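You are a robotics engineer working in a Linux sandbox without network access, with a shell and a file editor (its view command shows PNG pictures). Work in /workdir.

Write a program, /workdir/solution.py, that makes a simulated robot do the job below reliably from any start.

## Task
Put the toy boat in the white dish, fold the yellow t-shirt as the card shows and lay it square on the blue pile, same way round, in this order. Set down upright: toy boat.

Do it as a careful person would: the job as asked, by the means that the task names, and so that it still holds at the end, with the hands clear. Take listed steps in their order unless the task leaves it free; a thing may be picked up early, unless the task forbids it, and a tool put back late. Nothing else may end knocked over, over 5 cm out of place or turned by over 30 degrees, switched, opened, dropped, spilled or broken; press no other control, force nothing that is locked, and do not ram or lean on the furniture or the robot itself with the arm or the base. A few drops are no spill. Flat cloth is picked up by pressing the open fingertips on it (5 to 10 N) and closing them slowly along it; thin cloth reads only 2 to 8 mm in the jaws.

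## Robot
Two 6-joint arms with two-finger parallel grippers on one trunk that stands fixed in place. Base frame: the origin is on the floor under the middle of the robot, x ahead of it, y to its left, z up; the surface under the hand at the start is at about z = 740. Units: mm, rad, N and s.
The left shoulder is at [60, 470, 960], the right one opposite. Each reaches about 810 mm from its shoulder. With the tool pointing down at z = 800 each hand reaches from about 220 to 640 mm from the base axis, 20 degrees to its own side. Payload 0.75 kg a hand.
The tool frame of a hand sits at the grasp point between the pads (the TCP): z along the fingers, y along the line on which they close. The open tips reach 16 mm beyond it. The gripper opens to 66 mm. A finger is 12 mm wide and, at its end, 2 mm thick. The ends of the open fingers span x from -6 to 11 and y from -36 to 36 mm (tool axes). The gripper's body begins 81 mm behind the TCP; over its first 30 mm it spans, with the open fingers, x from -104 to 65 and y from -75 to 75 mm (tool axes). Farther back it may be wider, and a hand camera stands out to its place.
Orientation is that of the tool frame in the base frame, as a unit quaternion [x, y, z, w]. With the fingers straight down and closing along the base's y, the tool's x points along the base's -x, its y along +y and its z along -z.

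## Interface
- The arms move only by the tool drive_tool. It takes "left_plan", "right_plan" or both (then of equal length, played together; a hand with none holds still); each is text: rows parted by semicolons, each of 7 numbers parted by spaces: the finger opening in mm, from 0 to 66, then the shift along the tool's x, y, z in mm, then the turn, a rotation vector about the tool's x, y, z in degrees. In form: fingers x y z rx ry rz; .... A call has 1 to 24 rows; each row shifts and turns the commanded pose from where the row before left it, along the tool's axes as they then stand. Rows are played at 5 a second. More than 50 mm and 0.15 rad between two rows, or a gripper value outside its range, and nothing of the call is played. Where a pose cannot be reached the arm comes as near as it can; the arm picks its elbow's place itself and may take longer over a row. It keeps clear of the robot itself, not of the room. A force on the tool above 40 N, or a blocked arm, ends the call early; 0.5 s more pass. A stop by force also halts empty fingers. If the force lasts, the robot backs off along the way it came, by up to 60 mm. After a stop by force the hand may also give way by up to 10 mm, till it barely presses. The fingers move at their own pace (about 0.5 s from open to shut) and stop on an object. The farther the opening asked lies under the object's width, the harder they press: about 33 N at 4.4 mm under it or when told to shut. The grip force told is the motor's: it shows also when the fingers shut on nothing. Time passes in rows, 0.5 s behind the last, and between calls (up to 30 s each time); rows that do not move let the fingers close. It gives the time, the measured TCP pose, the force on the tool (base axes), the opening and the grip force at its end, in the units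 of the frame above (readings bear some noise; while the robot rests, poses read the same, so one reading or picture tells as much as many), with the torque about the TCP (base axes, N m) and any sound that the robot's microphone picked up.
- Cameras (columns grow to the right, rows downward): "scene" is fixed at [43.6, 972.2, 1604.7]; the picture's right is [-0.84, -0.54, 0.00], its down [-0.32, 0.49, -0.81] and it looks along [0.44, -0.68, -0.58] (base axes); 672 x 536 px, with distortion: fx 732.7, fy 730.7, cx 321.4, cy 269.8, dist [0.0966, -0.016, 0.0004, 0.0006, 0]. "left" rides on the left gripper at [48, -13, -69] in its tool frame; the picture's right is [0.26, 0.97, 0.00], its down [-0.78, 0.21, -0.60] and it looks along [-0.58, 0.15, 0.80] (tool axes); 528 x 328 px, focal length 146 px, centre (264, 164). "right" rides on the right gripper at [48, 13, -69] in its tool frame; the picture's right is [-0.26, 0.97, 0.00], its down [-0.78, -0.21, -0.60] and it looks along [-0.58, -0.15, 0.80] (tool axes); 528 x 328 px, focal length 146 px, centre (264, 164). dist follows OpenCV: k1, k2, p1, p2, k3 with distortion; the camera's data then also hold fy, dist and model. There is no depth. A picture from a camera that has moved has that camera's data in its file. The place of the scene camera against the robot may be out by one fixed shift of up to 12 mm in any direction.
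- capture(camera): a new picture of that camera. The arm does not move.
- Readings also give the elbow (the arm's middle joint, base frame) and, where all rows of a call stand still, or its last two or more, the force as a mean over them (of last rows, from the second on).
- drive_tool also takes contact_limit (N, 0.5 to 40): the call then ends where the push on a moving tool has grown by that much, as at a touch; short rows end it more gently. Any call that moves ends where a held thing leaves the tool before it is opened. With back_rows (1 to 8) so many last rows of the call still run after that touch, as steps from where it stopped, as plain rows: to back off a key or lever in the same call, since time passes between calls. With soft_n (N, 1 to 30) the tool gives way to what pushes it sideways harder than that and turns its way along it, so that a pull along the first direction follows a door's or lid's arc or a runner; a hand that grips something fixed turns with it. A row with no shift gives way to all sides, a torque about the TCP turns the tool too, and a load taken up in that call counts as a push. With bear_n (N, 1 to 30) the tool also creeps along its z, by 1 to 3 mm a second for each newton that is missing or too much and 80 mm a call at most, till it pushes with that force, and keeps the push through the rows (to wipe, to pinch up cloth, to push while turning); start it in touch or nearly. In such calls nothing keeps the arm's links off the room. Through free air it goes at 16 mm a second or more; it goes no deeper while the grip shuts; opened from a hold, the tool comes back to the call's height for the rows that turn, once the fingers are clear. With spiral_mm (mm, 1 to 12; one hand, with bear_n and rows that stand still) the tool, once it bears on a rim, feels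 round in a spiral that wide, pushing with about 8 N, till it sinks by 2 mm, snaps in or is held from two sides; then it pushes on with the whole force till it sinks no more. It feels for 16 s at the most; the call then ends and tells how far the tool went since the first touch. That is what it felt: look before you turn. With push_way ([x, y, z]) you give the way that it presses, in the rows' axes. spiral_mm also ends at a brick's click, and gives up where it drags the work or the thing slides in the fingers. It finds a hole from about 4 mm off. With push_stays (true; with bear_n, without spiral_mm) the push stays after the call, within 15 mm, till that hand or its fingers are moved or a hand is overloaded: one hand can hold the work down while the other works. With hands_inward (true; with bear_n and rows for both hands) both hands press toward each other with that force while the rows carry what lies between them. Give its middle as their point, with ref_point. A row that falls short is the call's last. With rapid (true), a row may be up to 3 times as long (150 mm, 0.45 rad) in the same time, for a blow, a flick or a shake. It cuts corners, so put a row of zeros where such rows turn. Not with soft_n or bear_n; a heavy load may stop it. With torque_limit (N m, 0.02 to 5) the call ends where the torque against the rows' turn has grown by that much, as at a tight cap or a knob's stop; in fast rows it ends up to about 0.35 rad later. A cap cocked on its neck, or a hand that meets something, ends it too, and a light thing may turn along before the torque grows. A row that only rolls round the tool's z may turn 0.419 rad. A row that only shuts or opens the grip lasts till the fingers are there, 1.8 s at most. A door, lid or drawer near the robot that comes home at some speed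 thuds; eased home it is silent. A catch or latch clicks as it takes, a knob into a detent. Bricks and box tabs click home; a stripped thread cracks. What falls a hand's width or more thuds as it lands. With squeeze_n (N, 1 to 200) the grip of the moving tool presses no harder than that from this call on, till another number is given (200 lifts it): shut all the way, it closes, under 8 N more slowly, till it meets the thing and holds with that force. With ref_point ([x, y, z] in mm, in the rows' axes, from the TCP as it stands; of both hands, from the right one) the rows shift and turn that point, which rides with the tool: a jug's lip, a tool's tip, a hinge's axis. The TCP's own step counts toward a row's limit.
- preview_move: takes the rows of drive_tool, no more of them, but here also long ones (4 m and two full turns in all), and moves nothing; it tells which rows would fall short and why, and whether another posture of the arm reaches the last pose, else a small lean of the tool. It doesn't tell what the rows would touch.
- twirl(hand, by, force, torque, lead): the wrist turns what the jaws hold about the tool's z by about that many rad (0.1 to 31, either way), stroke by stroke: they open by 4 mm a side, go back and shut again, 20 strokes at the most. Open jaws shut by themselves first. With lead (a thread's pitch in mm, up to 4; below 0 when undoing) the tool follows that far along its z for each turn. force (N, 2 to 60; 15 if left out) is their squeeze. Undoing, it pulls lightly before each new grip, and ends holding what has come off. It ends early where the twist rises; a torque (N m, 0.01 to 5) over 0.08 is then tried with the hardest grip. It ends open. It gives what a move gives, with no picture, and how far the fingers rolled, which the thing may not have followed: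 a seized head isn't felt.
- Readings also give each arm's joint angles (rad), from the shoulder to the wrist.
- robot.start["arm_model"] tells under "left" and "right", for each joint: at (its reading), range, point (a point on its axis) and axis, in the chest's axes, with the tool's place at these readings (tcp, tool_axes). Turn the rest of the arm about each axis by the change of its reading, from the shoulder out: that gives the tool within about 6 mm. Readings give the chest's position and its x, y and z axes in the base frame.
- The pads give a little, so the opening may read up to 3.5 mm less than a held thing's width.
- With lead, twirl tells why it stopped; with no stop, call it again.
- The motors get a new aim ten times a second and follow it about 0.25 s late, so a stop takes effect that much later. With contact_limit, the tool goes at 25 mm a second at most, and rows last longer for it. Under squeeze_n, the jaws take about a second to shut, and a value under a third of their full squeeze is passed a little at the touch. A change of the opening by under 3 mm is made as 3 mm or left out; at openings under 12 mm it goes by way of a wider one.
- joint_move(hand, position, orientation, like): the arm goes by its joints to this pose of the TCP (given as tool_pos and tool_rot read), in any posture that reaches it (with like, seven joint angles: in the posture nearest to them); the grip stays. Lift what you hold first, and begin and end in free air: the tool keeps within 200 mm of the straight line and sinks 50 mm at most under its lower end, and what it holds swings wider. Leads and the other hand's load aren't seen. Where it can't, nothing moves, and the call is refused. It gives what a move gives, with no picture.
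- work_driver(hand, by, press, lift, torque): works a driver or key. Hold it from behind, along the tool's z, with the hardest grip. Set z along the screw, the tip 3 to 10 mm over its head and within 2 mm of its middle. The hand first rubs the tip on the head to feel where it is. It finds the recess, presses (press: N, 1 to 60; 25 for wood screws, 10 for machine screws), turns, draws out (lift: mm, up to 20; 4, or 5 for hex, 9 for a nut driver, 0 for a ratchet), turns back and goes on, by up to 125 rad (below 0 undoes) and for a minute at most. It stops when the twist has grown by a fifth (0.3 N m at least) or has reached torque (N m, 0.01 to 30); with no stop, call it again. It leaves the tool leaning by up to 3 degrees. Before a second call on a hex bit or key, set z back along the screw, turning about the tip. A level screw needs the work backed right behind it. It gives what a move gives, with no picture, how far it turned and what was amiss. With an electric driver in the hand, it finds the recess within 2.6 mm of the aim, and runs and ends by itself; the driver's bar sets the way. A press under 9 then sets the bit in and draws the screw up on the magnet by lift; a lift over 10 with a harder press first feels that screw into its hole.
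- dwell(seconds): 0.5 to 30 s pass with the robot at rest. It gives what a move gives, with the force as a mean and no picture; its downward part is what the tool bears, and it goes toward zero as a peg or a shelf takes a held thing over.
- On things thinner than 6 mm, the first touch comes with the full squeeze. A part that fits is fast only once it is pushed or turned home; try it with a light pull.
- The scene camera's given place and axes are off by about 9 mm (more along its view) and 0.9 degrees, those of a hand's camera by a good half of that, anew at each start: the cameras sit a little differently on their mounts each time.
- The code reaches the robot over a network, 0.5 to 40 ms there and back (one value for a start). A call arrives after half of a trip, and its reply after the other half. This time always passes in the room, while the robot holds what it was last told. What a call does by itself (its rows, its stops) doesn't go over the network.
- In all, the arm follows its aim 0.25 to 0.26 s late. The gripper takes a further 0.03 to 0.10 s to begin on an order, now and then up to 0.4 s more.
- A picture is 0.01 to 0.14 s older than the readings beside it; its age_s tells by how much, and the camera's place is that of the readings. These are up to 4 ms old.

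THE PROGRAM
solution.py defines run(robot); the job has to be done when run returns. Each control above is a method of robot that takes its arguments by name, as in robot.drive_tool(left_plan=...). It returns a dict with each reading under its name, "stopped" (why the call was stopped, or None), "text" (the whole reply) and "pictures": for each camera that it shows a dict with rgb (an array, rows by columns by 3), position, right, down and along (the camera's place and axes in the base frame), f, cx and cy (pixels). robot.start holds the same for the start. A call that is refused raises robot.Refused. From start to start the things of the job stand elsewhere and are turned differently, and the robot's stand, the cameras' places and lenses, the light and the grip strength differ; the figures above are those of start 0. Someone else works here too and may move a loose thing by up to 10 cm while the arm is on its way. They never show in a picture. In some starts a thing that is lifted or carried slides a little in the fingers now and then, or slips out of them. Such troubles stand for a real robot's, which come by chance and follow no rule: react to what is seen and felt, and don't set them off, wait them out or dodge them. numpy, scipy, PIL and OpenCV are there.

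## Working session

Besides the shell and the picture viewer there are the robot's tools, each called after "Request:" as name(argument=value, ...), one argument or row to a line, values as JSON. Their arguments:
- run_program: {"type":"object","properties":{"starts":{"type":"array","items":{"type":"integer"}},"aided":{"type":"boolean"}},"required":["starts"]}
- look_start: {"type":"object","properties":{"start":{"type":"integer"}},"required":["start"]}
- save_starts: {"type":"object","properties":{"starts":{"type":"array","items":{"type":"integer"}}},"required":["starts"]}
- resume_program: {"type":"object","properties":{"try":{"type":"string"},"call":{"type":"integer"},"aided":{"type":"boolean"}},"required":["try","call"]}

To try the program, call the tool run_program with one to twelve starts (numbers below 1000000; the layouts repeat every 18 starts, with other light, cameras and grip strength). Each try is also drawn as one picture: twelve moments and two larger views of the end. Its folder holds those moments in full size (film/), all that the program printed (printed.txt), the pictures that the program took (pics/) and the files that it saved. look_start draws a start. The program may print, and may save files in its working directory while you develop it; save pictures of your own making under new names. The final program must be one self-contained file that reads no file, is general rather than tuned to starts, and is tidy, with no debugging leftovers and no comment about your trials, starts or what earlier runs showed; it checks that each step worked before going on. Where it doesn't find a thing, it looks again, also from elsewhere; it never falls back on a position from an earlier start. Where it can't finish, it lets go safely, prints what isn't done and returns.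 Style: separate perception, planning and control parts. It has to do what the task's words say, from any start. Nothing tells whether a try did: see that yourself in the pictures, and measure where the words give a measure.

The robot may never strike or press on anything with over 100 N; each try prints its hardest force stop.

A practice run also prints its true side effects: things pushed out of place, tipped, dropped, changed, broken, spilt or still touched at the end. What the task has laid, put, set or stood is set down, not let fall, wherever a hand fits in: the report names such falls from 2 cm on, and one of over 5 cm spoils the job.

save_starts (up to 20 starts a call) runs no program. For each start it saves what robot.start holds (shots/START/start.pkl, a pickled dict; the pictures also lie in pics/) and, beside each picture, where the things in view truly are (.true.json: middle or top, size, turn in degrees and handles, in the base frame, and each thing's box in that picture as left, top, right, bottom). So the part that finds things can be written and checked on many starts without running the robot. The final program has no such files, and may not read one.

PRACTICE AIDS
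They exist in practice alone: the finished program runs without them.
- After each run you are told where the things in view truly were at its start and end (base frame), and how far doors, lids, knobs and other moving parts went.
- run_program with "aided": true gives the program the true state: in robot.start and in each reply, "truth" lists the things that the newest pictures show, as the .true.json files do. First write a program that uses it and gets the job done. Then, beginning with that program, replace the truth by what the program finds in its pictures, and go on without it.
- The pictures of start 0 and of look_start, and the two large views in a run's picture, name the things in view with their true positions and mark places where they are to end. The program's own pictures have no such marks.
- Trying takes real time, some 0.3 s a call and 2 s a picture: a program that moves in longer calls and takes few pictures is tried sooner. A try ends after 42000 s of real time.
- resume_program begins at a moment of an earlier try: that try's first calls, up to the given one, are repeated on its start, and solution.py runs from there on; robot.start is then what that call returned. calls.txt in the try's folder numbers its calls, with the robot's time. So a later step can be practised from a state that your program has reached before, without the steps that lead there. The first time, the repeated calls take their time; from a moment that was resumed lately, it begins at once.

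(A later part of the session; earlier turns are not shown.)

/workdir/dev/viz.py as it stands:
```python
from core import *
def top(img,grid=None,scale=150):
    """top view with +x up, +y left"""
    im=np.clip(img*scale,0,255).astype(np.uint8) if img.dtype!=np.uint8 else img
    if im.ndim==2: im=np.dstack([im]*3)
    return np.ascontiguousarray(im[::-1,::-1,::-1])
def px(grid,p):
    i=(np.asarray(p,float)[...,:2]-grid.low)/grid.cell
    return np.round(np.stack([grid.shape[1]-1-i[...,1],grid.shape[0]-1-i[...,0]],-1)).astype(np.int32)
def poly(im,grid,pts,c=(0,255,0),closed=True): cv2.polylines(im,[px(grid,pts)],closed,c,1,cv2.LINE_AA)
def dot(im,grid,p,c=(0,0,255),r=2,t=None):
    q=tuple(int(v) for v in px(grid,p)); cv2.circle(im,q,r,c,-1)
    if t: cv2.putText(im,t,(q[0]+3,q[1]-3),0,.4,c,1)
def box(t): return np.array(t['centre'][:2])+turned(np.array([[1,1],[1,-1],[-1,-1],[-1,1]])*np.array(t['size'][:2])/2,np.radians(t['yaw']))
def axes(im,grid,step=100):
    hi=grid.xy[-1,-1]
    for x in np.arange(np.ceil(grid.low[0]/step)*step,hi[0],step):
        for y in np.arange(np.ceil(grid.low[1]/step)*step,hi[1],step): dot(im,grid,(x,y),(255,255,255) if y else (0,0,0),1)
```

```bash
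cd /workdir/dev; cat src/p70_cloth.py src/p75_spread.py; cat exp.py
```

```text
# ======================================================================================
# The job: handling cloth
# ======================================================================================

class Mishap(Trouble):
    """The cloth did not do what a step expected; it has to be looked at afresh."""


class ClothHands:
    """Pinches, carries and lets go of cloth with one hand or both."""

    def __init__(self, bench):
        self.bench, self.arms = bench, bench.arms
        self.yaw, self.tips = {}, {}

    def _press_and_shut(self, poses, opening):
        arms = self.arms
        self.bench.travel({h: moved(pose, UP * 40) for h, pose in poses.items()}, dict.fromkeys(poses, opening))
        arms.move(Leg({h: moved(pose, UP * 14) for h, pose in poses.items()}, step=14))
        arms.settle(list(poses), tries=1)
        arms.move(Leg({h: moved(pose, -UP * 2) for h, pose in poses.items()}, step=9))
        arms.move(Leg(grips=dict.fromkeys(poses, opening), rows=4), bear_n=7.0)
        t0 = arms.time  #DBG
        steps = np.linspace(opening, SHUT, int(np.ceil(opening / 9)) + 1)[1:]
        arms.move(*(Leg({h: moved(pose, UP * (0.3 * k - 1.7)) for h, pose in poses.items()}, dict.fromkeys(poses, grip))
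                    for k, grip in enumerate([*steps, SHUT])))
        print('  shut %.1f' % (arms.time - t0), *[(h, arms.opening[h], arms.robot.last[h + '_grasp_force'], tip_of(poses[h]), arms.tip(h) - tip_of(poses[h])) for h in poses])  #DBG
        arms.adrift.update(poses)

    def pinch(self, grasps, opening=32.0, z=TABLE_Z):
        """Pinches up cloth with each hand at its grasp; one that stays empty tries farther inside."""
        for inset in (0.0, 10.0, 22.0):
            tips = {h: at_height(g.point + direction(g.inward) * inset, z) for h, g in grasps.items() if h not in self.yaw}
            poses = pinch_poses(tips, {h: grasps[h].inward for h in tips}, {h: self.arms.goal[h] for h in self.yaw})
            if poses is None:
                raise Mishap("the cloth is out of reach")
            self._press_and_shut(poses, opening)
            self.yaw.update({hand: yaw_of(pose) for hand, pose in poses.items()})
            self.tips.update(tips)
            self.bench.busy = set(self.yaw)
            empty = [hand for hand in poses if self.arms.opening[hand] < 1.0]
            if not empty:
                return
            self.release(empty)
        raise Mishap("the fingers don't catch the cloth")

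    def leg(self, tips, step=30.0, yaws={}):
        """Takes the fingertips straight to {hand: point}."""
        self.yaw.update(yaws)
        self.tips.update(tips)
        return [Leg({hand: tip_pose(tip, tool_axes(self.yaw[hand])) for hand, tip in tips.items()}, step=step)]

    def lift(self, height):
        return self.leg({hand: self.tips[hand] + UP * height for hand in self.yaw})

    def pair(self, frame, u, span, z, step):
        """Takes both hands to either side of a frame's axis, turning them about their middle."""
        middle, apart = (self.tips["left"] + self.tips["right"]) / 2, self.tips["left"] - self.tips["right"]
        turn = wrap(frame.yaw + np.pi / 2 - heading(apart))
        pieces, legs = int(abs(turn) / 0.35) + 1, []
        for t in np.arange(1, pieces + 1) / pieces:
            half = at_height(direction(heading(apart) + turn * t), 0) * (norm(apart) * (1 - t) + span * t) / 2
            centre = middle * (1 - t) + at_height(frame.world((u, 0)), z) * t
            tips = shift_into_reach({"left": centre + half, "right": centre - half})
            natural = {hand: azimuth(hand, tips[hand]) for hand in HANDS}
            legs += self.leg(tips, step, {h: natural[h] + np.clip(wrap(self.yaw[h] + turn / pieces - natural[h]), -0.9, 0.9)
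                                          for h in HANDS})
        return legs

    def carry(self, *ways):
        """Plays lists of legs and checks that the cloth is still held."""
        if not self.arms.move(*itertools.chain(*ways)) or any(self.arms.opening[hand] < 0.6 for hand in self.yaw):
            raise Mishap("the cloth slipped or the move was cut short")

    def release(self, hands=None, opening=28.0, away={}):
        arms, hands = self.arms, hands or list(self.yaw)
        if not hands:
            return
        arms.move(Leg(grips=dict.fromkeys(hands, opening)), Leg(),
                  Leg({h: moved(arms.goal[h], away.get(h, 0) + UP * 6) for h in hands}, step=15),
                  Leg({h: moved(arms.goal[h], away.get(h, 0) + UP * 70) for h in hands}, step=32))
        for hand in hands:
            del self.yaw[hand]
        self.bench.busy = set(self.yaw)


# ======================================================================================
# The job: spreading the shirt out
# ======================================================================================

HEM_SPAN = 2 * HALF_WIDTH - 24


class Spreader:
    """Turns a heap into a shirt that lies flat and face down.

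    Stretched between two of its tips and laid down, the shirt soon shows its hem.
    Held by the hem's corners, it hangs open.
    """

    def __init__(self, bench, hands):
        self.bench, self.hands, self.arms = bench, hands, bench.arms
        self.flat = plan_flat_lay(bench.room)

    def overview(self):
        shots = []
        for x in (270, 480):
            shots += self.bench.look({"left": (x, 40, TABLE_Z), "right": (x, -280, TABLE_Z)}, 400, 0.0)
        return Cloth(shots, self.bench.room, TABLE_Z + 5)

    def stretch(self, frame, u, z):
        """Draws the hands apart until the cloth between them holds them back; gives that distance."""
        hands, arms = self.hands, self.arms
        span = norm(hands.tips["left"] - hands.tips["right"])
        hands.carry(hands.lift(100), hands.pair(frame, u, span, z, 44))
        slack = span - norm(arms.tip("left") - arms.tip("right"))
        while span < 560:
            span += 24
            hands.carry(hands.pair(frame, u, span, z, 24))
            apart = norm(arms.tip("left") - arms.tip("right"))
            print('   stretch %.0f %.0f lag %.0f' % (span, apart, span - apart - slack), arms.force['left'], arms.force['right'])  #DBG
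            if span - apart > slack + 30:
                break
        return apart + slack

    def open_up(self, grasps):
        """Stretches the shirt between two tips and lays it down toward the robot."""
        hands, frame = self.hands, plan_open_lay(self.bench.room)
        hands.pinch(grasps)
        span = self.stretch(frame, -150, TABLE_Z + 460)
        DBG.scene('stretch')  #DBG
        hands.carry(*(hands.pair(frame, u, span, TABLE_Z + height, step)
                      for u, height, step in ((-10, 440, 30), (0, 405, 12), (-270, 130, 42), (-370, 25, 36))))
        hands.release()

    def lay_flat(self, grasps):
        """Lets the shirt hang from its hem and lays it on the table, collar first."""
        hands, frame = self.hands, self.flat
        hands.pinch(grasps)
        span = max(norm(grasps["left"].point - grasps["right"].point), HEM_SPAN - 10) + 4
        hands.carry(hands.lift(70), hands.pair(frame, 170, span, TABLE_Z + 380, 40),
                    hands.pair(frame, 10, span, TABLE_Z + 465, 36), hands.pair(frame, -10, span, TABLE_Z + 450, 12))
        DBG.scene('hem')  #DBG
        hands.carry(*(hands.pair(frame, u, span, TABLE_Z + height, step)
                      for u, height, step in ((-5, 430, 20), (365, 40, 36), (390, 25, 25), (415, 7, 20))))
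        hands.release(opening=24, away={hand: at_height(turned((8, -8 * MIRROR[hand]), frame.yaw), 0) for hand in HANDS})

    def swap_hem(self, grasps):
        """Turns the hem to where each hand reaches the other's corner; gives those grasps."""
        hands, frame = self.hands, plan_hem_swap(self.bench.room)
        hands.pinch(grasps)
        hands.carry(hands.lift(70), hands.pair(frame, -180, HEM_SPAN, TABLE_Z + 220, 40),
                    hands.pair(frame, -25, HEM_SPAN, TABLE_Z + 35, 36), hands.pair(frame, 0, HEM_SPAN, TABLE_Z + 10, 20))
        hands.release(opening=24)
        return hem_grasps(self.overview(), Frame(frame.world((14 - LENGTH, 0)), frame.yaw), True)

    def run(self):
        """Gives the frame of the shirt once it lies ready for folding."""
        openings = 0
        for _ in range(DBG.rounds):
            cloth = self.overview()
            frame, fit = cloth.find_hem()
            face_up = cloth.printed > 1200
            print('hem fit', fit, frame, 'print', cloth.printed)  #DBG
            try:
                if fit > 0.8:
                    whole = cloth.fit(FLAT_OUTLINE, frame)
                    print('whole', whole, cloth.agreement(FLAT_OUTLINE, whole), self.flat)  #DBG
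                    grasps = hem_grasps(cloth, frame, face_up)
                    DBG.show('hem', cloth, [g.point for g in grasps.values()], [whole.world(FLAT_OUTLINE)])  #DBG
                    if not face_up and cloth.agreement(FLAT_OUTLINE, whole) > 0.8 and near_frame(whole, self.flat):
                        return whole
                    if not takeable(grasps):
                        grasps = self.swap_hem({other(hand): grasp for hand, grasp in grasps.items()})
                    self.lay_flat(grasps)
                else:
                    grasps = plan_tip_grasps(cloth, 0)
                    DBG.show('tips', cloth, [g.point for g in grasps.values()], [frame.world(HEM_END)] if frame else [])  #DBG
                    self.open_up(grasps)
            except (Mishap, OutOfReach) as mishap:
                print("Starting afresh:", mishap)
                self.hands.release()
        raise Trouble("the shirt would not lie flat")


def hem_grasps(cloth, frame, face_up):
    """The hem's corners, each for the hand that has to hold it if the shirt is to be laid face down."""
    grasps = {}
    for hand in HANDS:
        side = MIRROR[hand] if face_up else -MIRROR[hand]
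        outward = frame.yaw + side * np.pi / 4
        near = norm(cloth.points - frame.world((LENGTH, side * HALF_WIDTH))) < 110
        if not near.any():
            raise Mishap("a corner of the hem is not where it should be")
        grasps[hand] = Grasp(cloth.farthest(direction(outward), near, 24), outward + np.pi)
    return grasps


def takeable(grasps):
    """Whether both hands reach their grasps without crossing."""
    return (all(norm(grasp.point - SHOULDER[hand][:2]) < PINCH_REACH for hand, grasp in grasps.items())
            and grasps["left"].point[1] > grasps["right"].point[1] - 80)


def near_frame(frame, wanted):
    ends = [(0, 0), (LENGTH, 0)]
    return norm(frame.world(ends) - wanted.world(ends)).max() < 55


import sys; sys.path.insert(0,'/workdir/dev')
from harness import *
from core import *
from viz import *
import traceback
WORK=Grid((120,-460),(720,480),1.25)
def overview(B,R,tag,c=-140,z=745):
    S=[]
    for x in (250,490):
        S+=B.look({'left':np.array([x,c+150,z]),'right':np.array([x,c-150,z])},400,0.0)
    save(B,R,tag,S,z); return S
def save(B,R,tag,S,z=745):
    m,q=mosaic(S,WORK,z); im=top(m,scale=170); axes(im,WORK); t=R.truth.get('yellow t-shirt')
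    if t:
        for i,p in enumerate(t['own_corners']): dot(im,WORK,p,t=str(i))
        dot(im,WORK,t['neck'],t='n')
    cv2.imwrite(f'm_{tag}.png',im)
    slim=[]
    for s in S:
        import copy; s=copy.copy(s); s.colour=s.colour.astype(np.float16); s.free=s.free.astype(np.float16); slim.append(s)
    pickle.dump((slim,t,B.room),open(f's_{tag}.pkl','wb'))
    R.say(tag,{k:v for k,v in (t or {}).items() if k not in('box','name','corners')})
def scene(R,tag):
    p=R.capture(camera='scene')['pictures']['scene']; cv2.imwrite(f'v_{tag}.png',np.asarray(p['rgb'])[...,::-1])
def prefix(robot,boat=True):
    R=Spy(robot); B=Bench(R); S=B.survey(); pickle.dump(B.dump+(R.truth,),open('survey.pkl','wb')); R.say('surveyed')
    pickle.dump((B.eyes.errors,B.eyes.free,B.eyes.tint,B.room),open('bench.pkl','wb'))
    if boat:
        try: BoatJob(B,S).run()
        except Exception: traceback.print_exc(file=sys.stdout)
        R.say('boat done',R.truth.get('toy boat'))
    return R,B,S
def keys(R):
    t=R.truth['yellow t-shirt']; return np.array(t['own_corners']),np.array(t['neck']),np.array(t['centre'])

def resumed(robot,src):
    R=Spy(robot); R.start=R.dwell(seconds=0.5); B=Bench(R)
    E,free,tint,B.room=pickle.load(open(f'/workdir/runs/{src}/bench.pkl','rb')); pickle.dump((E,free,tint,B.room),open('bench.pkl','wb'))
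    B.arms.set_offsets({h:E[h][:6] for h in HANDS}); ey=Eyes.__new__(Eyes); ey.arms,ey.errors,ey.free,ey.tint=B.arms,E,free,tint; B.eyes=ey
    R.capture(camera='left'); R.capture(camera='right')
    return R,B,ClothHands(B)
def two(x,y,s,z): return {'left':np.array([x,y+s/2,z],float),'right':np.array([x,y-s/2,z],float)}
def arc(C,ends,height,step=22,n=6,zend=752):
    t=C.tips(); L=[]
    for a in np.linspace(0,np.pi,n+1)[1:]:
        L.append(C.leg({h:at_height(t[h][:2]+(ends[h][:2]-t[h][:2])*(1-np.cos(a))/2,745+(zend-745)*min(1,2*a/np.pi)+(height[h] if isinstance(height,dict) else height)*np.sin(a)) for h in ends},step))
    return L
def near(B,R,tag,p=(400,-150),hand='right'):
    S=B.look({hand:np.array([p[0]-110,p[1],745.])},400,0.0)+B.look({hand:np.array([p[0]+110,p[1],745.])},400,0.0); save(B,R,tag,S); return S
def ymask(S,grid=WORK,z=748):
    m,q=mosaic(S,grid,z); return ndimage.binary_fill_holes(largest(grid.closed(grid.opened(is_yellow(m)&(q>0),3),4)))
def one(B,R,tag,p,d=330,hand='right',z=748):
    S=B.look({hand:at_height(p,745.)},d,0.0); save(B,R,tag,S,z); return S
V=lambda *a: np.array(a,float)
RUN=int(os.getcwd().split('/')[-1].split('_')[0]) if '_start' in os.getcwd() else 0
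def show(R,tag,cl,S,B,marks=(),lines=()):
    G=Grid((120,-520),(720,420),1.5); m,q=mosaic(S,G,cl.z if hasattr(cl,'z') else 750); im=top(m,scale=170); axes(im,G); t=R.truth.get('yellow t-shirt')
    if t:
        for i,p in enumerate(t['own_corners']): dot(im,G,p,t=str(i))
        dot(im,G,t['neck'],t='n')
    for p in marks: dot(im,G,p,(255,0,0),3)
    for L in lines:
        for p in L: dot(im,G,p,(0,150,0),1)
    cv2.imwrite(f'm_{tag}.png',im); import copy; slim=[]
    for s in S:
        s=copy.copy(s); s.colour=s.colour.astype(np.float16); s.free=s.free.astype(np.float16); slim.append(s)
    pickle.dump((slim,t,B.room),open(f's_{tag}.pkl','wb'))
    R.say(tag,*[(t or {}).get(k) for k in('own_corners','neck','top_z')])
def load(f):
    S,t,room=pickle.load(open(f'/workdir/runs/{f}.pkl','rb'))
    for s in S: s.colour=s.colour.astype(np.float32); s.free=s.free.astype(np.float32)
    return S,t,room

def hook(R,B):
    n=[0]
    def sh(tag,cl,marks=(),lines=()):
        n[0]+=1; show(R,f'{n[0]:02d}{tag}',cl,cl.shots,B,marks,lines)
    def sc(tag):
        n[0]+=1; scene(R,f'{n[0]:02d}{tag}'); t=R.truth.get('yellow t-shirt') or {}
        R.say(tag,t.get('own_corners'),t.get('neck'),*[B.arms.tip(h) for h in HANDS],list(B.arms.opening.values()))
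    DBG.show=sh; DBG.scene=sc; DBG.R=R
```

```bash
cd /workdir/dev; cat src/p30_calib.py src/p40_see.py src/p45_find.py
```

```text
# ======================================================================================
# Perception: cameras and their calibration
# ======================================================================================

class Shot:
    """A picture of a hand's camera, with the readings at which it was taken."""

    def __init__(self, hand, picture, tool, opening):
        self.hand, self.opening = hand, opening
        self.rgb = np.asarray(picture["rgb"])
        self.focal = picture["f"]
        self.centre = np.array([picture["cx"], picture["cy"]]) - 0.5
        self.joints = inverse(hand, tool)
        axes = Rotation.from_matrix(np.array([picture[k] for k in ("right", "down", "along")]).T).as_matrix()
        self.mount = Pose(tool.R.T @ (picture["position"] - tool.p), tool.R.T @ axes)
        self.place(np.zeros(12))

    def place(self, errors):
        """Sets the camera's pose from six joint offsets and the mount's shift and turn."""
        tool = forward(self.hand, self.joints + errors[:6])
        self.position = tool.p + tool.R @ (self.mount.p + errors[6:9])
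        self.axes = tool.R @ from_rotvec(errors[9:]) @ self.mount.R
        return self

    def local_rays(self, pixels):
        return unit(at_height((np.asarray(pixels, float) - self.centre) / self.focal, 1.0))

    def rays(self, pixels):
        return self.local_rays(pixels) @ self.axes.T

    def on_plane(self, pixels, z):
        rays = self.rays(pixels)
        return self.position + rays * ((z - self.position[2]) / np.minimum(rays[..., 2:], -1e-3))

    def project(self, points):
        local = (points - self.position) @ self.axes
        depth = local[..., 2:]
        return np.where(depth > 5, local[..., :2] / np.maximum(depth, 5) * self.focal + self.centre, -1e4)


def features(shot):
    """SIFT points of the room, as pixels and descriptors; the black robot is left out."""
    top = shot.rgb.max(axis=2).astype(int)
    black = ((top < 45) & (top - shot.rgb.min(axis=2) < 10)).astype(np.uint8)
    free = 1 - cv2.dilate(cv2.morphologyEx(black, cv2.MORPH_OPEN, np.ones((7, 7))), np.ones((11, 11)))
    grey = cv2.resize(cv2.cvtColor(shot.rgb, cv2.COLOR_RGB2GRAY), None, fx=1.5, fy=1.5,
                      interpolation=cv2.INTER_CUBIC)
    sift = cv2.SIFT_create(1200, contrastThreshold=0.02, enable_precise_upscale=True)
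    points, words = sift.detectAndCompute(grey, cv2.resize(free, grey.shape[::-1]))
    if len(points) < 2:
        return np.zeros((0, 2)), np.zeros((0, 128), np.float32)
    pixels = (np.array([point.pt for point in points]) + 0.5) / 1.5 - 0.5
    return pixels, np.sqrt(words / np.maximum(words.sum(axis=1, keepdims=True), 1))


class Matches:
    """Points of the room that were recognised in two pictures each."""

    def __init__(self, shots):
        self.shots = shots
        found = [features(shot) for shot in shots]
        index, rays = [], []
        for a, b in itertools.combinations(range(len(shots)), 2):
            (pixels_a, words_a), (pixels_b, words_b) = found[a], found[b]
            if min(len(words_a), len(words_b)) < 2 or norm(shots[a].position - shots[b].position) < 30:
                continue
            gap = 2 - 2 * words_a @ words_b.T
            best, least = gap.argmin(axis=1), np.partition(gap, 1, axis=1)
            keep = (least[:, 0] < 0.6 * least[:, 1]) & (gap.argmin(axis=0)[best] == np.arange(len(best)))
            index.append(np.tile([a, b], (keep.sum(), 1)))
            rays.append(np.stack([shots[a].local_rays(pixels_a[keep]),
                                  shots[b].local_rays(pixels_b[best[keep]])], axis=1))
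        self.index, self.local = np.concatenate(index), np.concatenate(rays)

    def _lines(self):
        positions = np.array([shot.position for shot in self.shots])[self.index]
        axes = np.array([shot.axes for shot in self.shots])[self.index]
        return positions, np.einsum("nkij,nkj->nki", axes, self.local)

    def misses(self):
        """The angle by which the two rays of each match pass each other."""
        positions, rays = self._lines()
        normals = np.cross(unit(positions[:, 1] - positions[:, 0])[:, None], rays)
        return (normals[:, 0] * rays[:, 1]).sum(axis=1) / np.sqrt((normals ** 2).sum(axis=(1, 2)) + 1e-4)

    def points(self):
        """Where the rays of the good, well separated matches cross."""
        positions, rays = self._lines()
        normal = np.cross(rays[:, 0], rays[:, 1])
        across = np.cross(positions[:, 1] - positions[:, 0], rays[:, 1])
        along = (across * normal).sum(axis=1) / np.maximum(norm(normal) ** 2, 1e-9)
        keep = (np.abs(self.misses()) < 0.003) & (norm(normal) > 0.15) & (along > 50)
        return (positions[:, 0] + rays[:, 0] * along[:, None])[keep]


ERROR_SPREAD = np.array([0.017, 0.006, 0.006, 0.05, 0.035, 0.025, 4.5, 4.5, 4.5, 0.008, 0.008, 0.008])


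def calibrate(matches):
    """Each arm's joint offsets and camera mount, such that the matched rays meet."""
    def errors_of(x):
        return dict(zip(HANDS, x.reshape(2, -1) * ERROR_SPREAD))

    def misses(x):
        errors = errors_of(x)
        for shot in matches.shots:
            shot.place(errors[shot.hand])
        return matches.misses()

    x = np.zeros(2 * len(ERROR_SPREAD))
    for scale in np.geomspace(0.05, 0.0015, 16).tolist() + [0.0015] * 4:
        miss = misses(x)
        slope = np.array([(misses(x + step) - miss) / 1e-3 for step in np.eye(len(x)) * 1e-3]).T
        weight = 0.15 / scale ** 2 / (1 + (miss / scale) ** 2) ** 2
        x -= np.linalg.solve((slope.T * weight) @ slope + np.eye(len(x)), slope.T @ (weight * miss) + x)
    return errors_of(x), int(np.sum(np.abs(misses(x)) < 0.003))


# ======================================================================================
# Perception: views from above
# ======================================================================================

def clear_of_fingers(shots):
    """The part of a hand camera's picture that its open fingers leave free."""
    stack = np.array([cv2.blur(shot.rgb, (3, 3)) for shot in shots]).astype(int)
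    level = stack.max(axis=3)
    black = (level < 90) & (level - stack.min(axis=3) < 12 + level // 8)
    fingers = (black.mean(axis=0) > 0.7).astype(np.uint8)
    fingers[:70] = 0
    fingers = cv2.dilate(cv2.morphologyEx(fingers, cv2.MORPH_OPEN, np.ones((3, 3))), np.ones((11, 11)))
    return np.cumsum(fingers, axis=0) == 0


class Grid:
    """Square cells over a part of the table; rows run along x, columns along y."""

    def __init__(self, low, high, cell):
        self.low, self.cell = np.array(low, float), cell
        self.shape = tuple(np.ceil((np.array(high) - self.low) / cell).astype(int) + 1)
        self.xy = self.low + np.moveaxis(np.indices(self.shape), 0, -1) * cell

    @classmethod
    def around(cls, centre, radius, cell):
        return cls(np.asarray(centre)[:2] - radius, np.asarray(centre)[:2] + radius, cell)

    def sample(self, values, points, outside=0.0):
        index = (np.asarray(points, float)[..., :2] - self.low) / self.cell
        flat = ndimage.map_coordinates(np.asarray(values, np.float32), index.reshape(-1, 2).T, order=1, cval=outside)
        return flat.reshape(index.shape[:-1])

    def fill(self, polygon):
        mask = np.zeros(self.shape, np.uint8)
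        corners = np.round((np.asarray(polygon)[:, 1::-1] - self.low[::-1]) / self.cell * 16).astype(np.int32)
        return cv2.fillPoly(mask, [corners], 1, shift=4) > 0

    def depth(self, mask):
        """Distance to the mask's outline: positive inside it, negative outside."""
        inner, outer = (cv2.distanceTransform(m.astype(np.uint8), cv2.DIST_L2, 0) for m in (mask, ~mask))
        return np.clip((inner - outer + np.where(mask, -0.5, 0.5)) * self.cell, -2000, 2000)

    def disc(self, radius):
        size = 2 * int(round(radius / self.cell)) + 1
        return cv2.getStructuringElement(cv2.MORPH_ELLIPSE, (size, size))

    def opened(self, mask, radius):
        return cv2.morphologyEx(mask.astype(np.uint8), cv2.MORPH_OPEN, self.disc(radius)) > 0

    def closed(self, mask, radius):
        return cv2.morphologyEx(mask.astype(np.uint8), cv2.MORPH_CLOSE, self.disc(radius)) > 0

    def area(self, mask):
        return mask.sum() * self.cell ** 2


def largest(mask):
    labels, count = ndimage.label(mask)
    return labels == 1 + np.bincount(labels.ravel())[1:].argmax() if count else mask


def flatten(shot, grid, z):
    """A picture laid onto the level plane at z, and how well it shows each cell (0: not at all)."""
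    points = at_height(grid.xy, z)
    pixels = shot.project(points).astype(np.float32)
    picture = cv2.remap(shot.colour, pixels, None, cv2.INTER_CUBIC)
    seen = cv2.remap(shot.free, pixels, None, cv2.INTER_LINEAR)
    sight = shot.position - points
    steepness = np.maximum(sight[..., 2], 0) / norm(sight)
    return picture, (seen * steepness ** 4 * (300 / norm(sight)) ** 2).astype(np.float32)


def mosaic(shots, grid, z, sharpness=4):
    """The pictures merged on a level plane, each cell mostly from the one that shows it best."""
    total, weights = np.zeros(grid.shape + (3,)), np.zeros(grid.shape)
    for shot in shots:
        picture, quality = flatten(shot, grid, z)
        weight = quality.astype(float) ** sharpness
        total += picture * weight[..., None]
        weights += weight
    return (total / np.maximum(weights, 1e-300)[..., None]).astype(np.float32), weights ** (1 / sharpness)


def table_colour(rgb, free):
    """The commonest bright and nearly neutral colour in a picture."""
    pixels = rgb[free].astype(float)[::7] + 1
    top = pixels.max(axis=1)
    pale = pixels[(top > 60) & (top - pixels.min(axis=1) < 0.3 * top)]
    return np.median(pale, axis=0) if len(pale) > 300 else None


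class Eyes:
    """Takes calibrated pictures whose colours are scaled so that the table is near (1, 1, 1)."""

    def __init__(self, arms, shots, errors):
        self.arms, self.errors = arms, errors
        self.free, self.tint = {}, {}
        for hand in HANDS:
            own = [shot for shot in shots if shot.hand == hand]
            clear = clear_of_fingers(own)
            inside = cv2.distanceTransform(np.pad(clear, 1).astype(np.uint8), cv2.DIST_L2, 3)[1:-1, 1:-1]
            self.free[hand] = np.clip((inside - 2) / 14, 0, 1)
            colours = [table_colour(shot.rgb, clear) for shot in own]
            self.tint[hand] = np.median([c for c in colours if c is not None], axis=0)
        for shot in shots:
            self.develop(shot)

    def develop(self, shot):
        shot.colour = (shot.rgb / self.tint[shot.hand]).astype(np.float32)
        level = shot.colour.max(axis=2)
        black = (level < 0.42) & (level - shot.colour.min(axis=2) < 0.06 + 0.15 * level)
        black = cv2.dilate(cv2.morphologyEx(black.astype(np.uint8), cv2.MORPH_OPEN, np.ones((5, 5))), np.ones((5, 5)))
        shot.free = self.free[shot.hand] * np.where(black, 0.05, 1).astype(np.float32)
        return shot.place(self.errors[shot.hand])

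    def shoot(self, hand):
        return self.develop(self.arms.capture(hand))


# ======================================================================================
# Perception: the things on the table
# ======================================================================================

class Placed:
    """Converts between the table's axes and those of a thing with a `centre` and a `yaw`."""

    def local(self, points):
        return turned(np.asarray(points)[..., :2] - self.centre, -self.yaw)

    def world(self, points):
        return self.centre + turned(points, self.yaw)


class Frame(Placed, namedtuple("Frame", "centre yaw")):
    """Level axes."""


class Box(Placed, namedtuple("Box", "centre yaw size")):
    """A level rectangle; its first side runs along `yaw`."""

    @classmethod
    def around(cls, points):
        centre, size, angle = cv2.minAreaRect(np.asarray(points, np.float32))
        box = cls(np.array(centre), np.radians(angle), np.array(size))
        return box if size[0] >= size[1] else cls(box.centre, box.yaw + np.pi / 2, box.size[::-1])

    def reversed(self):
        return self._replace(yaw=wrap(self.yaw + np.pi))

    def corners(self, margin=0.0):
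        return self.world(np.array([[1, 1], [1, -1], [-1, -1], [-1, 1]]) * (self.size / 2 + margin))

    def distance(self, points):
        """Distance to the rectangle's outline, negative inside it."""
        beyond = np.abs(self.local(points)) - self.size / 2
        return norm(np.maximum(beyond, 0)) + np.minimum(beyond.max(axis=-1), 0)


def excess(picture, channel, over):
    """By which share of it one colour channel exceeds another."""
    return (picture[..., channel] - picture[..., over]) / (np.maximum(picture[..., channel], 0) + 0.05)


def is_red(picture):
    return excess(picture, 0, 1) > 0.45


def is_blue(picture):
    return excess(picture, 2, 0) > 0.3


def is_yellow(picture):
    return (excess(picture, 1, 2) > 0.37) & ~is_red(picture)


def blobs(mask):
    labels, count = ndimage.label(mask)
    return [labels == label for label in range(1, count + 1)]


def hull(grid, mask):
    return cv2.convexHull(grid.xy[mask].astype(np.float32))[:, 0].astype(float)


ROOM = Grid((40, -860), (960, 700), 4.0)
BENCH = Grid((120, -620), (840, 580), 2.5)


def find_table(shots):
    """The outline of the table top."""
    picture, _ = mosaic(shots, ROOM, TABLE_Z)
    level = picture.max(axis=2)
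    pale = (level > 0.55) & (level - picture.min(axis=2) < 0.16 * level)
    top = largest(ROOM.opened(pale | is_blue(picture) | is_yellow(picture), 24))
    return hull(ROOM, top) if top.any() else None


def find_card(points):
    """The ground that the leaning card stands on, from points on its printed face."""
    points = points[(points[:, 2] > TABLE_Z + 40) & (points[:, 2] < TABLE_Z + 280) & (norm(points[:, :2]) < 1200)]
    if len(points) < 60:
        return None
    trios = points[np.random.default_rng(0).integers(len(points), size=(300, 3))]
    normals = np.cross(trios[:, 1] - trios[:, 0], trios[:, 2] - trios[:, 0])
    near = np.abs(((points[:, None] - trios[:, 0]) * unit(normals)).sum(axis=2)) < 8
    face = points[near[:, np.argmax(near.sum(axis=0) * (norm(normals) > 1))]]
    middle = face.mean(axis=0)
    normal = np.linalg.svd(face - middle, full_matrices=False)[2][2]
    normal *= np.sign(-normal[:2] @ middle[:2])
    back = -unit(normal[:2])
    foot = middle[:2] - back * (middle[2] - TABLE_Z) * normal[2] / norm(normal[:2])
    low, high = np.percentile((face[:, :2] - foot) @ left_of(back), [1, 99])
    return Box(foot + back * 85 + left_of(back) * (low + high) / 2, heading(back), np.array([170, high - low + 90]))


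def find_pile(shots, z):
    """The top shirt of the blue pile; the box's yaw points to its collar."""
    rough = largest(ROOM.opened(is_blue(mosaic(shots, ROOM, z)[0]), 32))
    if ROOM.area(rough) < 15000:
        return None
    grid = Grid.around(ROOM.xy[rough].mean(axis=0), 210, 1.5)
    picture, _ = mosaic(shots, grid, z)
    blue = largest(grid.opened(is_blue(picture), 4))
    lit = picture[..., 2] > 0.55 * np.median(picture[blue, 2])
    top = ndimage.binary_fill_holes(largest(grid.opened(blue & lit, 4)))
    pile = Box.around(grid.xy[top])
    along, across = np.moveaxis(pile.local(grid.xy), -1, 0)
    neckline = grid.fill(hull(grid, top)) & ~top & (np.abs(across) < pile.size[1] / 4)
    return pile if np.sign(along[neckline]).sum() > 0 else pile.reversed()


def find_dish(shots, grid, keep_out):
    """The rim of the dish: the bright, rounded rectangle that best stands out from the table."""
    picture, quality = mosaic(shots, grid, TABLE_Z + 18)
    white = cv2.GaussianBlur(picture.min(axis=2), None, 0.7)
    best, best_contrast = None, 1.08
    for level in np.arange(0.85, 1.7, 0.05):
        bright = grid.opened(ndimage.binary_fill_holes((white > level) & (quality > 0)), 12)
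        for blob in blobs(bright):
            if not 5000 < grid.area(blob) < 25000:
                continue
            box = Box.around(grid.xy[blob])
            if (grid.area(blob) < 0.85 * box.size.prod() or box.size[0] > 1.7 * box.size[1]
                    or any(thing.distance(box.centre) < 30 for thing in keep_out)):
                continue
            inner, outer = (grid.sample(white, np.linspace(c, np.roll(c, 1, axis=0), 14)[2:-2]).mean(axis=0)
                            for c in (box.corners(-2), box.corners(5)))
            contrast = np.sort(inner / np.maximum(outer, 0.1))[:2].mean()
            if contrast > best_contrast:
                best, best_contrast = box, contrast
    return best


def find_boat(shots, grid, deck_z):
    """The boat's hull: a red blob of its size that isn't a print on the shirt. Yaw points to the bow."""
    picture, _ = mosaic(shots, grid, deck_z)
    red, yellow = is_red(picture), is_yellow(picture)
    hulls = []
    for blob in blobs(grid.closed(red, 10)):
        if grid.area(blob) > 200:
            box = Box.around(grid.xy[blob])
            around = np.abs(box.distance(grid.xy) - 12) < 8
            if 25 < box.size[0] < 100 and 14 < box.size[1] < 60 and yellow[around].mean() < 0.5:
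                hulls.append(blob)
    if not hulls:
        return None
    points = grid.xy[grid.fill(hull(grid, max(hulls, key=np.sum)))]
    yaw = heading(np.linalg.eigh(np.cov(points.T))[1][:, 1])
    low, high = (f(turned(points, -yaw), axis=0) for f in (np.min, np.max))
    boat = Box(turned((low + high) / 2, yaw), yaw, high - low)
    return boat if boat.local(points)[:, 0].mean() < 0 else boat.reversed()


def find_yellow(shots, room, z):
    """Where the yellow shirt lies, as a mask on the ROOM grid."""
    yellow = is_yellow(mosaic(shots, ROOM, z)[0]) & (room.card.distance(ROOM.xy) > 0)
    yellow &= ROOM.depth(ROOM.fill(room.table)) > -40
    return ndimage.binary_fill_holes(largest(ROOM.closed(ROOM.opened(yellow, 8), 8)))


Room = namedtuple("Room", "table card pile pile_z dish")
```

```bash
cd /workdir/dev; cat src/p47_shirt.py src/p50_plan.py src/p55_clothplan.py
```

```text
# ======================================================================================
# Perception: the yellow shirt
# ======================================================================================
# The shirt's frame has its origin between the collar's tips; u runs to the hem, v to the left.

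LENGTH, HALF_WIDTH, ARMPIT = 432.0, 158.0, 185.0
CLOTH = Grid((60, -620), (780, 520), 2.0)


def traced(corners, spacing=10.0):
    """Evenly spaced points along a polyline."""
    corners = np.asarray(corners, float)
    way = np.concatenate([[0], np.cumsum(norm(np.diff(corners, axis=0)))])
    at = np.linspace(0, way[-1], int(way[-1] / spacing) + 2)
    return np.column_stack([np.interp(at, way, corners[:, k]) for k in (0, 1)])


def mirrored(points):
    return np.asarray(points, float) * [1, -1]


HALF_COLLAR = traced([(13, 0), (10, 25), (1, 49), (15, 65)], 5)
COLLAR = np.vstack([HALF_COLLAR, mirrored(HALF_COLLAR)])
SHOULDER_SEAM = traced([(20, 75), (30, 100), (42, 130)])
SIDE_SEAM = traced([(ARMPIT + 20, HALF_WIDTH), (LENGTH - 30, HALF_WIDTH)])
HEM = traced([(LENGTH, -130), (LENGTH, 130)])
FLAT_OUTLINE = np.vstack([COLLAR, SHOULDER_SEAM, mirrored(SHOULDER_SEAM), SIDE_SEAM, mirrored(SIDE_SEAM), HEM])


HEM_END = np.vstack([HEM, SIDE_SEAM[-12:], mirrored(SIDE_SEAM[-12:])])
HEM_PANEL = Grid((LENGTH - 150, -140), (LENGTH - 20, 140), 20.0).xy.reshape(-1, 2)

Grasp = namedtuple("Grasp", "point inward")


class Cloth:
    """The yellow shirt as seen from above. Its outline is what the pictures agree on at height z."""

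    def __init__(self, shots, room, z):
        self.shots, self.z = shots, z  #DBG
        own = (room.card.distance(CLOTH.xy) > 0) & (room.dish.distance(CLOTH.xy) > -5)
        off_pile = room.pile.distance(CLOTH.xy) > 12
        votes, prints, weights = np.zeros((3,) + CLOTH.shape)
        for shot in shots:
            picture, quality = flatten(shot, CLOTH, z)
            yellow = CLOTH.opened(is_yellow(picture) & own & (quality > 0), 2)
            coloured = is_red(picture) & own | is_blue(picture) & off_pile
            printed = coloured & (CLOTH.depth(yellow) > -30) & (room.dish.distance(CLOTH.xy) > 0)
            shirt = CLOTH.closed(yellow | printed, 4)
            shirt |= (CLOTH.depth(CLOTH.depth(shirt) > -70) > 70) & (CLOTH.depth(CLOTH.opened(printed, 4)) > -80)
            votes += quality * ndimage.binary_fill_holes(shirt)
            prints += quality * printed
            weights += quality
        self.mask = ndimage.binary_fill_holes(largest(CLOTH.opened(votes > 0.72 * weights, 4)))
        self.printed = CLOTH.area(self.mask & (prints > 0.4 * weights))
        self.depth_map = CLOTH.depth(self.mask)
        self.points = CLOTH.xy[self.mask]

    def depth(self, points):
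        return CLOTH.sample(self.depth_map, points, -500.0)

    def fit(self, outline, guess):
        """The frame near `guess` that lays the outline's points best onto the cloth's edge."""
        def misses(x):
            return self.depth(Frame(x[:2], x[2] / 200).world(outline))

        x = np.append(guess.centre, guess.yaw * 200)
        for scale in (25.0, 8.0, 3.0):
            x = least_squares(misses, x, loss="cauchy", f_scale=scale, diff_step=None,
                              jac=lambda x: np.array([misses(x + h) - misses(x - h) for h in np.eye(3)]).T / 2).x
        return Frame(x[:2], x[2] / 200)

    def agreement(self, outline, frame, within=9.0):
        """The share of an outline that lies on the cloth's edge."""
        return np.mean(np.abs(self.depth(frame.world(outline))) < within)

    def tips(self):
        """The corners and lobes that stick out, as (tip, inward direction, sharpness)."""
        cover = cv2.filter2D(self.mask.astype(np.float32), -1, CLOTH.disc(44) / CLOTH.disc(44).sum())
        rim = CLOTH.xy[self.mask & (self.depth_map < 3)]
        sharpness = 0.5 - CLOTH.sample(cover, rim)
        found = []
        for k in np.argsort(-sharpness):
            if sharpness[k] > 0.1 and all(norm(rim[k] - tip) > 55 for tip, _, _ in found):
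                near = self.points[norm(self.points - rim[k]) < 44]
                found.append((rim[k], heading(near.mean(axis=0) - rim[k]), sharpness[k]))
        return found

    def find_hem(self):
        """The shirt's frame by its hem and the side seams next to it, and how well they fit."""
        best, best_score = None, 0.0
        for (a, _, _), (b, _, _) in itertools.permutations(self.tips(), 2):
            if 1.6 * HALF_WIDTH < norm(a - b) < 2.2 * HALF_WIDTH:
                yaw = heading(a - b) - np.pi / 2
                frame = Frame((a + b) / 2 - LENGTH * direction(yaw), yaw)
                score = np.mean(self.depth(frame.world(HEM_PANEL)) > 0) ** 2
                if score > 0.6:
                    frame = self.fit(HEM_END, frame)
                    score *= self.agreement(HEM_END, frame, 14.0)
                    if score > best_score:
                        best, best_score = frame, score
        return best, best_score

    def farthest(self, way, among=None, band=18.0):
        """A point just inside the cloth where it reaches out farthest in a direction."""
        points = self.points if among is None else self.points[among]
        reach = points @ unit(way)
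        tip = points[np.argmax(reach)]
        return points[(reach > reach.max() - band) & (norm(points - tip) < 2.5 * band)].mean(axis=0)


# ======================================================================================
# Planning: poses of the hands
# ======================================================================================

CAMERA_MOUNT = np.array([48.0, 0.0, -69.0])


def least_lean(hand, pose_at, most=1.65):
    """The first of the poses pose_at(lean) that the arm reaches, or None."""
    for lean in np.arange(0.0, most, 0.02):
        pose = pose_at(lean)
        if within_span(hand, pose):
            return pose if reachable(hand, pose) else None
    return None


def pinch_choices(hand, tip, closing):
    """(cost, pose) with both fingertips level; cheap ones are upright and close along the wanted direction."""
    toward = azimuth(hand, tip)
    yaws, leans = np.meshgrid(toward + np.radians(np.arange(-110, 111, 10)), np.arange(-0.72, 0.95, 0.06))
    cost = 0.6 * wrap(2 * (yaws + np.pi / 2 - closing)) ** 2 / 4 + leans ** 2 + 0.01 * np.abs(yaws - toward)
    setback = np.moveaxis(direction(yaws) * np.sin(leans), 0, -1) * (WRIST_TO_TCP + TCP_TO_TIP)
    cost[norm(tip[:2] - SHOULDER[hand][:2] - setback) > 572] = np.inf
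    poses = ((cost.flat[k], tip_pose(tip, tool_axes(yaws.flat[k], leans.flat[k])))
             for k in np.argsort(cost, axis=None)[:np.isfinite(cost).sum()])
    return list(itertools.islice((choice for choice in poses if reachable(hand, choice[1])), 120))


def pinch_poses(tips, closings, holding={}):
    """Poses for one or two hands that pinch, clear of each other and of a hand that is holding; or None."""
    choices = {hand: pinch_choices(hand, tips[hand], closings[hand]) for hand in tips}
    choices.update({hand: [(0.0, pose)] for hand, pose in holding.items()})
    for choice in sorted(itertools.product(*choices.values()), key=lambda pair: sum(c[0] for c in pair))[:3000]:
        poses = [pose for _, pose in choice]
        if len(poses) == 1 or hand_gap(*poses) > 28:
            return dict(zip(tips, poses))
    return None


def yaw_of(pose):
    """The tool's yaw, once its lean is taken out."""
    swing = np.cross(pose.R[:, 2], -UP)
    upright = from_rotvec(unit(swing) * np.arccos(np.clip(-pose.R[2, 2], -1, 1))) @ pose.R
    return heading(-upright[:, 0])


def view_pose(hand, target, distance, yaw=None):
    """Has the hand's camera look at a point, from as steeply above as it can."""
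    toward = azimuth(hand, target)

    def pose_at(lean):
        axes = tool_axes(toward if yaw is None else yaw, lean, toward)
        sight = axes @ unit([-0.07, 0.0, 1.0])
        return Pose(np.asarray(target, float) - sight * distance - axes @ CAMERA_MOUNT, axes)

    return least_lean(hand, pose_at, 1.2)


def moved(pose, shift):
    return Pose(pose.p + shift, pose.R)


# ======================================================================================
# Planning: the boat
# ======================================================================================

DECK_Z = TABLE_Z + 15
DISH_FLOOR, DISH_RIM, HEAP_HEIGHT = 5.0, 22.0, 85.0

Berth = namedtuple("Berth", "centre z yaw cost")
Carry = namedtuple("Carry", "hand take stand")


def boat_grip(hand, tip, yaw, pitch):
    """A pose that closes across a hull lying along `yaw`, rolled only as far as the reach demands."""
    side = yaw + np.copysign(np.pi / 2, wrap(azimuth(hand, tip) - yaw))
    roll_axis = np.array([np.sin(side), -np.cos(side), 0.0])
    return least_lean(hand, lambda roll: tip_pose(tip, from_rotvec(roll_axis * roll) @ tool_axes(yaw, pitch)), 0.6)


def plan_boat_carry(hand, boat, berths):
    """Poses to take the boat and to stand it in one of the berths, with the jaws as level as can be."""
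    hold = np.array([-0.1 * boat.size[0], 0.0])
    best, best_cost = None, np.inf
    for flip, pitch in itertools.product((0, np.pi), np.arange(0.0, 0.8, 0.1)):
        take = boat_grip(hand, at_height(boat.world(hold), TABLE_Z + 5), boat.yaw + flip, pitch)
        if take is None or abs(wrap(boat.yaw + flip - azimuth(hand, boat.centre))) > 2.0:
            continue
        for berth, nod in itertools.product(berths, (0.0, -0.15, 0.15, -0.3, 0.3)):
            cost = take.R[2, 1] ** 2 + 0.1 * pitch ** 2 + nod ** 2 + berth.cost
            if cost < best_cost:
                tip = at_height(berth.centre + turned(hold, berth.yaw - flip), berth.z + 5 + 20 * abs(nod))
                stand = boat_grip(hand, tip, berth.yaw, pitch + nod)
                if stand is not None and cost + stand.R[2, 1] ** 2 < best_cost:
                    best, best_cost = Carry(hand, take, stand), cost + stand.R[2, 1] ** 2
    return best


def plan_boat(room, shirt, boat):
    """Straight into the dish if one hand can do that well, else first to where the other takes over."""
    nearest = min(HANDS, key=lambda hand: norm(room.dish.centre - SHOULDER[hand][:2]))
    direct = plan_boat_carry(nearest, boat, dish_berths(nearest, room.dish))
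    if direct is not None and abs(direct.take.R[2, 1]) < 0.33:
        return direct
    return plan_boat_carry(other(nearest), boat, handover_berths(other(nearest), room, shirt, boat)) or direct


def dish_berths(hand, dish):
    return [Berth(dish.centre, TABLE_Z + DISH_FLOOR, azimuth(hand, dish.centre) + off, 0.02 * abs(off))
            for off in (0, -0.3, 0.3, -0.6, 0.6)]


def handover_berths(hand, room, shirt, boat):
    """Free spots on the table where the other hand can take the boat over and go on to the dish."""
    taker, spots = other(hand), ROOM.xy[::5, ::5].reshape(-1, 2)
    heap = ROOM.depth(shirt)
    free = np.minimum.reduce([room.dish.distance(spots), room.pile.distance(spots), -ROOM.sample(heap, spots),
                              room.card.distance(spots) - 40, ROOM.sample(ROOM.depth(ROOM.fill(room.table)), spots)])
    reach = np.maximum(*(norm(spots - SHOULDER[h][:2]) for h in HANDS))
    over_heap = (ROOM.sample(heap, np.linspace(spots, room.dish.centre, 8)) > 0).mean(axis=0)
    way = norm(spots - boat.centre) + norm(spots - room.dish.centre)
    cost = (np.maximum(reach - 600, 0) + 6 * np.maximum(45 - free, 0) + 0.5 * way + 400 * over_heap) / 1000
    berths = []
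    for index in np.argsort(cost)[:12]:
        spot = spots[index]
        lean = max(norm(spot - SHOULDER[taker][:2]) - 560, 0) / 220
        for yaw in np.radians(np.arange(-45, 46, 15)):
            roll = lean * np.sin(yaw - azimuth(taker, spot))
            berths.append(Berth(spot, TABLE_Z, yaw, cost[index] + roll ** 2))
    return berths


def obstacle_heights(room, shirt):
    """How high a carried boat has to be over each cell of the ROOM grid."""
    heights = np.zeros(ROOM.shape)
    for near, height in ((room.dish.distance(ROOM.xy) < 55, DISH_RIM),
                         (room.pile.distance(ROOM.xy) < 55, room.pile_z - TABLE_Z + 8),
                         (ROOM.depth(shirt) > -35, HEAP_HEIGHT)):
        heights[near] = np.maximum(heights[near], height)
    return heights


def low_route(start, end, heights):
    """Points from start to end, as (x, y, lift), that go round high things rather than over them."""
    best, best_cost = None, np.inf
    share = np.linspace(0, 1, int(norm(end - start) / 30) + 3)
    for bulge in np.arange(-120, 121, 15):
        points = start + np.outer(share, end - start) + np.outer(np.sin(np.pi * share), left_of(unit(end - start))) * bulge
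        lift = ndimage.maximum_filter1d(ROOM.sample(heights, points), 3) + 16
        cost = lift.sum() + abs(bulge)
        if cost < best_cost:
            best, best_cost = np.column_stack([points, lift]), cost
    return best


# ======================================================================================
# Planning: where the shirt is laid
# ======================================================================================

PINCH_REACH = 720.0
SHIRT_FOOTPRINT = traced([(0, 52), (45, 135), (110, 222), (190, 195), (180, 158), (430, 156), (430, -156),
                          (180, -158), (190, -195), (110, -222), (45, -135), (0, -52)], 30)


def reach_at(z):
    """How far from its shoulder's axis a hand brings its fingertips at this height."""
    return np.interp(z - TABLE_Z, [0, 160, 260, 360, 460, 520], [717, 747, 747, 736, 711, 688])


def shift_into_reach(tips):
    """The same small shift added to all of {hand: point}, so that the hands get there."""
    shift = np.zeros(3)
    for _ in range(20):
        for hand, tip in tips.items():
            out = (tip + shift - SHOULDER[hand])[:2]
            shift[:2] -= unit(out) * max(norm(out) - reach_at(tip[2]), 0)
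            shift[0] += max(215 - (tip + shift)[0], 0) * (tip[2] < TRUNK_TOP + 20)
    return {hand: tip + shift for hand, tip in tips.items()}


def free_table(room):
    """For each cell of the ROOM grid, how far cloth lying there is from harm."""
    return np.minimum.reduce([room.pile.distance(ROOM.xy), room.dish.distance(ROOM.xy) - 12,
                              room.card.distance(ROOM.xy) - 10, ROOM.depth(ROOM.fill(room.table)) + 30,
                              ROOM.xy[..., 0] - TRUNK_FACE])


def best_frame(room, origins, yaws, footprint, reaches):
    """The frame that keeps a footprint on free table and (hand, point, distance) within reach."""
    free, origins = free_table(room), origins.xy.reshape(-1, 1, 2)
    best, best_margin = None, -np.inf
    for yaw in np.radians(yaws):
        margins = [ROOM.sample(free, origins + turned(footprint, yaw), -100.0).min(axis=1)]
        margins += [most - norm(origins[:, 0] + turned(point, yaw) - SHOULDER[hand][:2])
                    for hand, point, most in reaches]
        margin = -10 * np.logaddexp.reduce(-np.array(margins) / 10)
        if margin.max() > best_margin:
            best, best_margin = Frame(origins[margin.argmax(), 0], yaw), margin.max()
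    print('best_frame', best, best_margin)  #DBG
    return best


def plan_open_lay(room):
    """Where a shirt that hangs from two tips first touches the table; it is laid from there along -u."""
    footprint = traced([(-340, 150), (-100, 185), (10, -110), (-200, -230), (-340, -150)], 30)
    return best_frame(room, Grid((480, -280), (660, 0), 10), np.arange(-15, 31, 5), footprint,
                      [("left", (0, 140), 735), ("right", (0, -140), 735)])


def plan_hem_swap(room):
    """Where the hem is put down so that either hand reaches either corner; u points away from the body."""
    footprint = traced([(20, 170), (20, -170), (-250, -170), (-250, 170), (20, 170)], 30)
    return best_frame(room, Grid((340, -140), (460, 60), 10), np.arange(70, 101, 5), footprint,
                      [(hand, (0, v), PINCH_REACH) for hand in HANDS for v in (-150, 150)] + [("left", (-180, 150), 750)])


def plan_tip_grasps(cloth, rank):
    """Two tips of the cloth about a hem's width apart, one for each hand; the best pair has rank 0."""
    pairs = []
    for left, right in itertools.permutations(cloth.tips(), 2):
        grasps = {hand: Grasp(tip + direction(inward) * 16, inward) for hand, (tip, inward, _) in zip(HANDS, (left, right))}
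        reach = max(norm(grasps[hand].point - SHOULDER[hand][:2]) for hand in HANDS)
        apart = left[0] - right[0]
        if apart[1] > 0 and norm(apart) > 150 and reach < PINCH_REACH:
            pairs.append((abs(norm(apart) - 2 * HALF_WIDTH) - 100 * (left[2] + right[2]), grasps))
    pairs.sort(key=lambda pair: pair[0])
    return pairs[rank % len(pairs)][1] if pairs else None


def plan_flat_lay(room):
    """The shirt's frame for folding: both hands must reach the hem, and the collar's end as well."""
    return best_frame(room, Grid((200, -400), (380, -100), 6), np.arange(10, 56, 3), SHIRT_FOOTPRINT,
                      [("left", (10, 146), 712), ("left", (415, 78), PINCH_REACH), ("left", (60, 70), PINCH_REACH),
                       ("right", (420, -146), PINCH_REACH), ("right", (415, -78), PINCH_REACH)])
```

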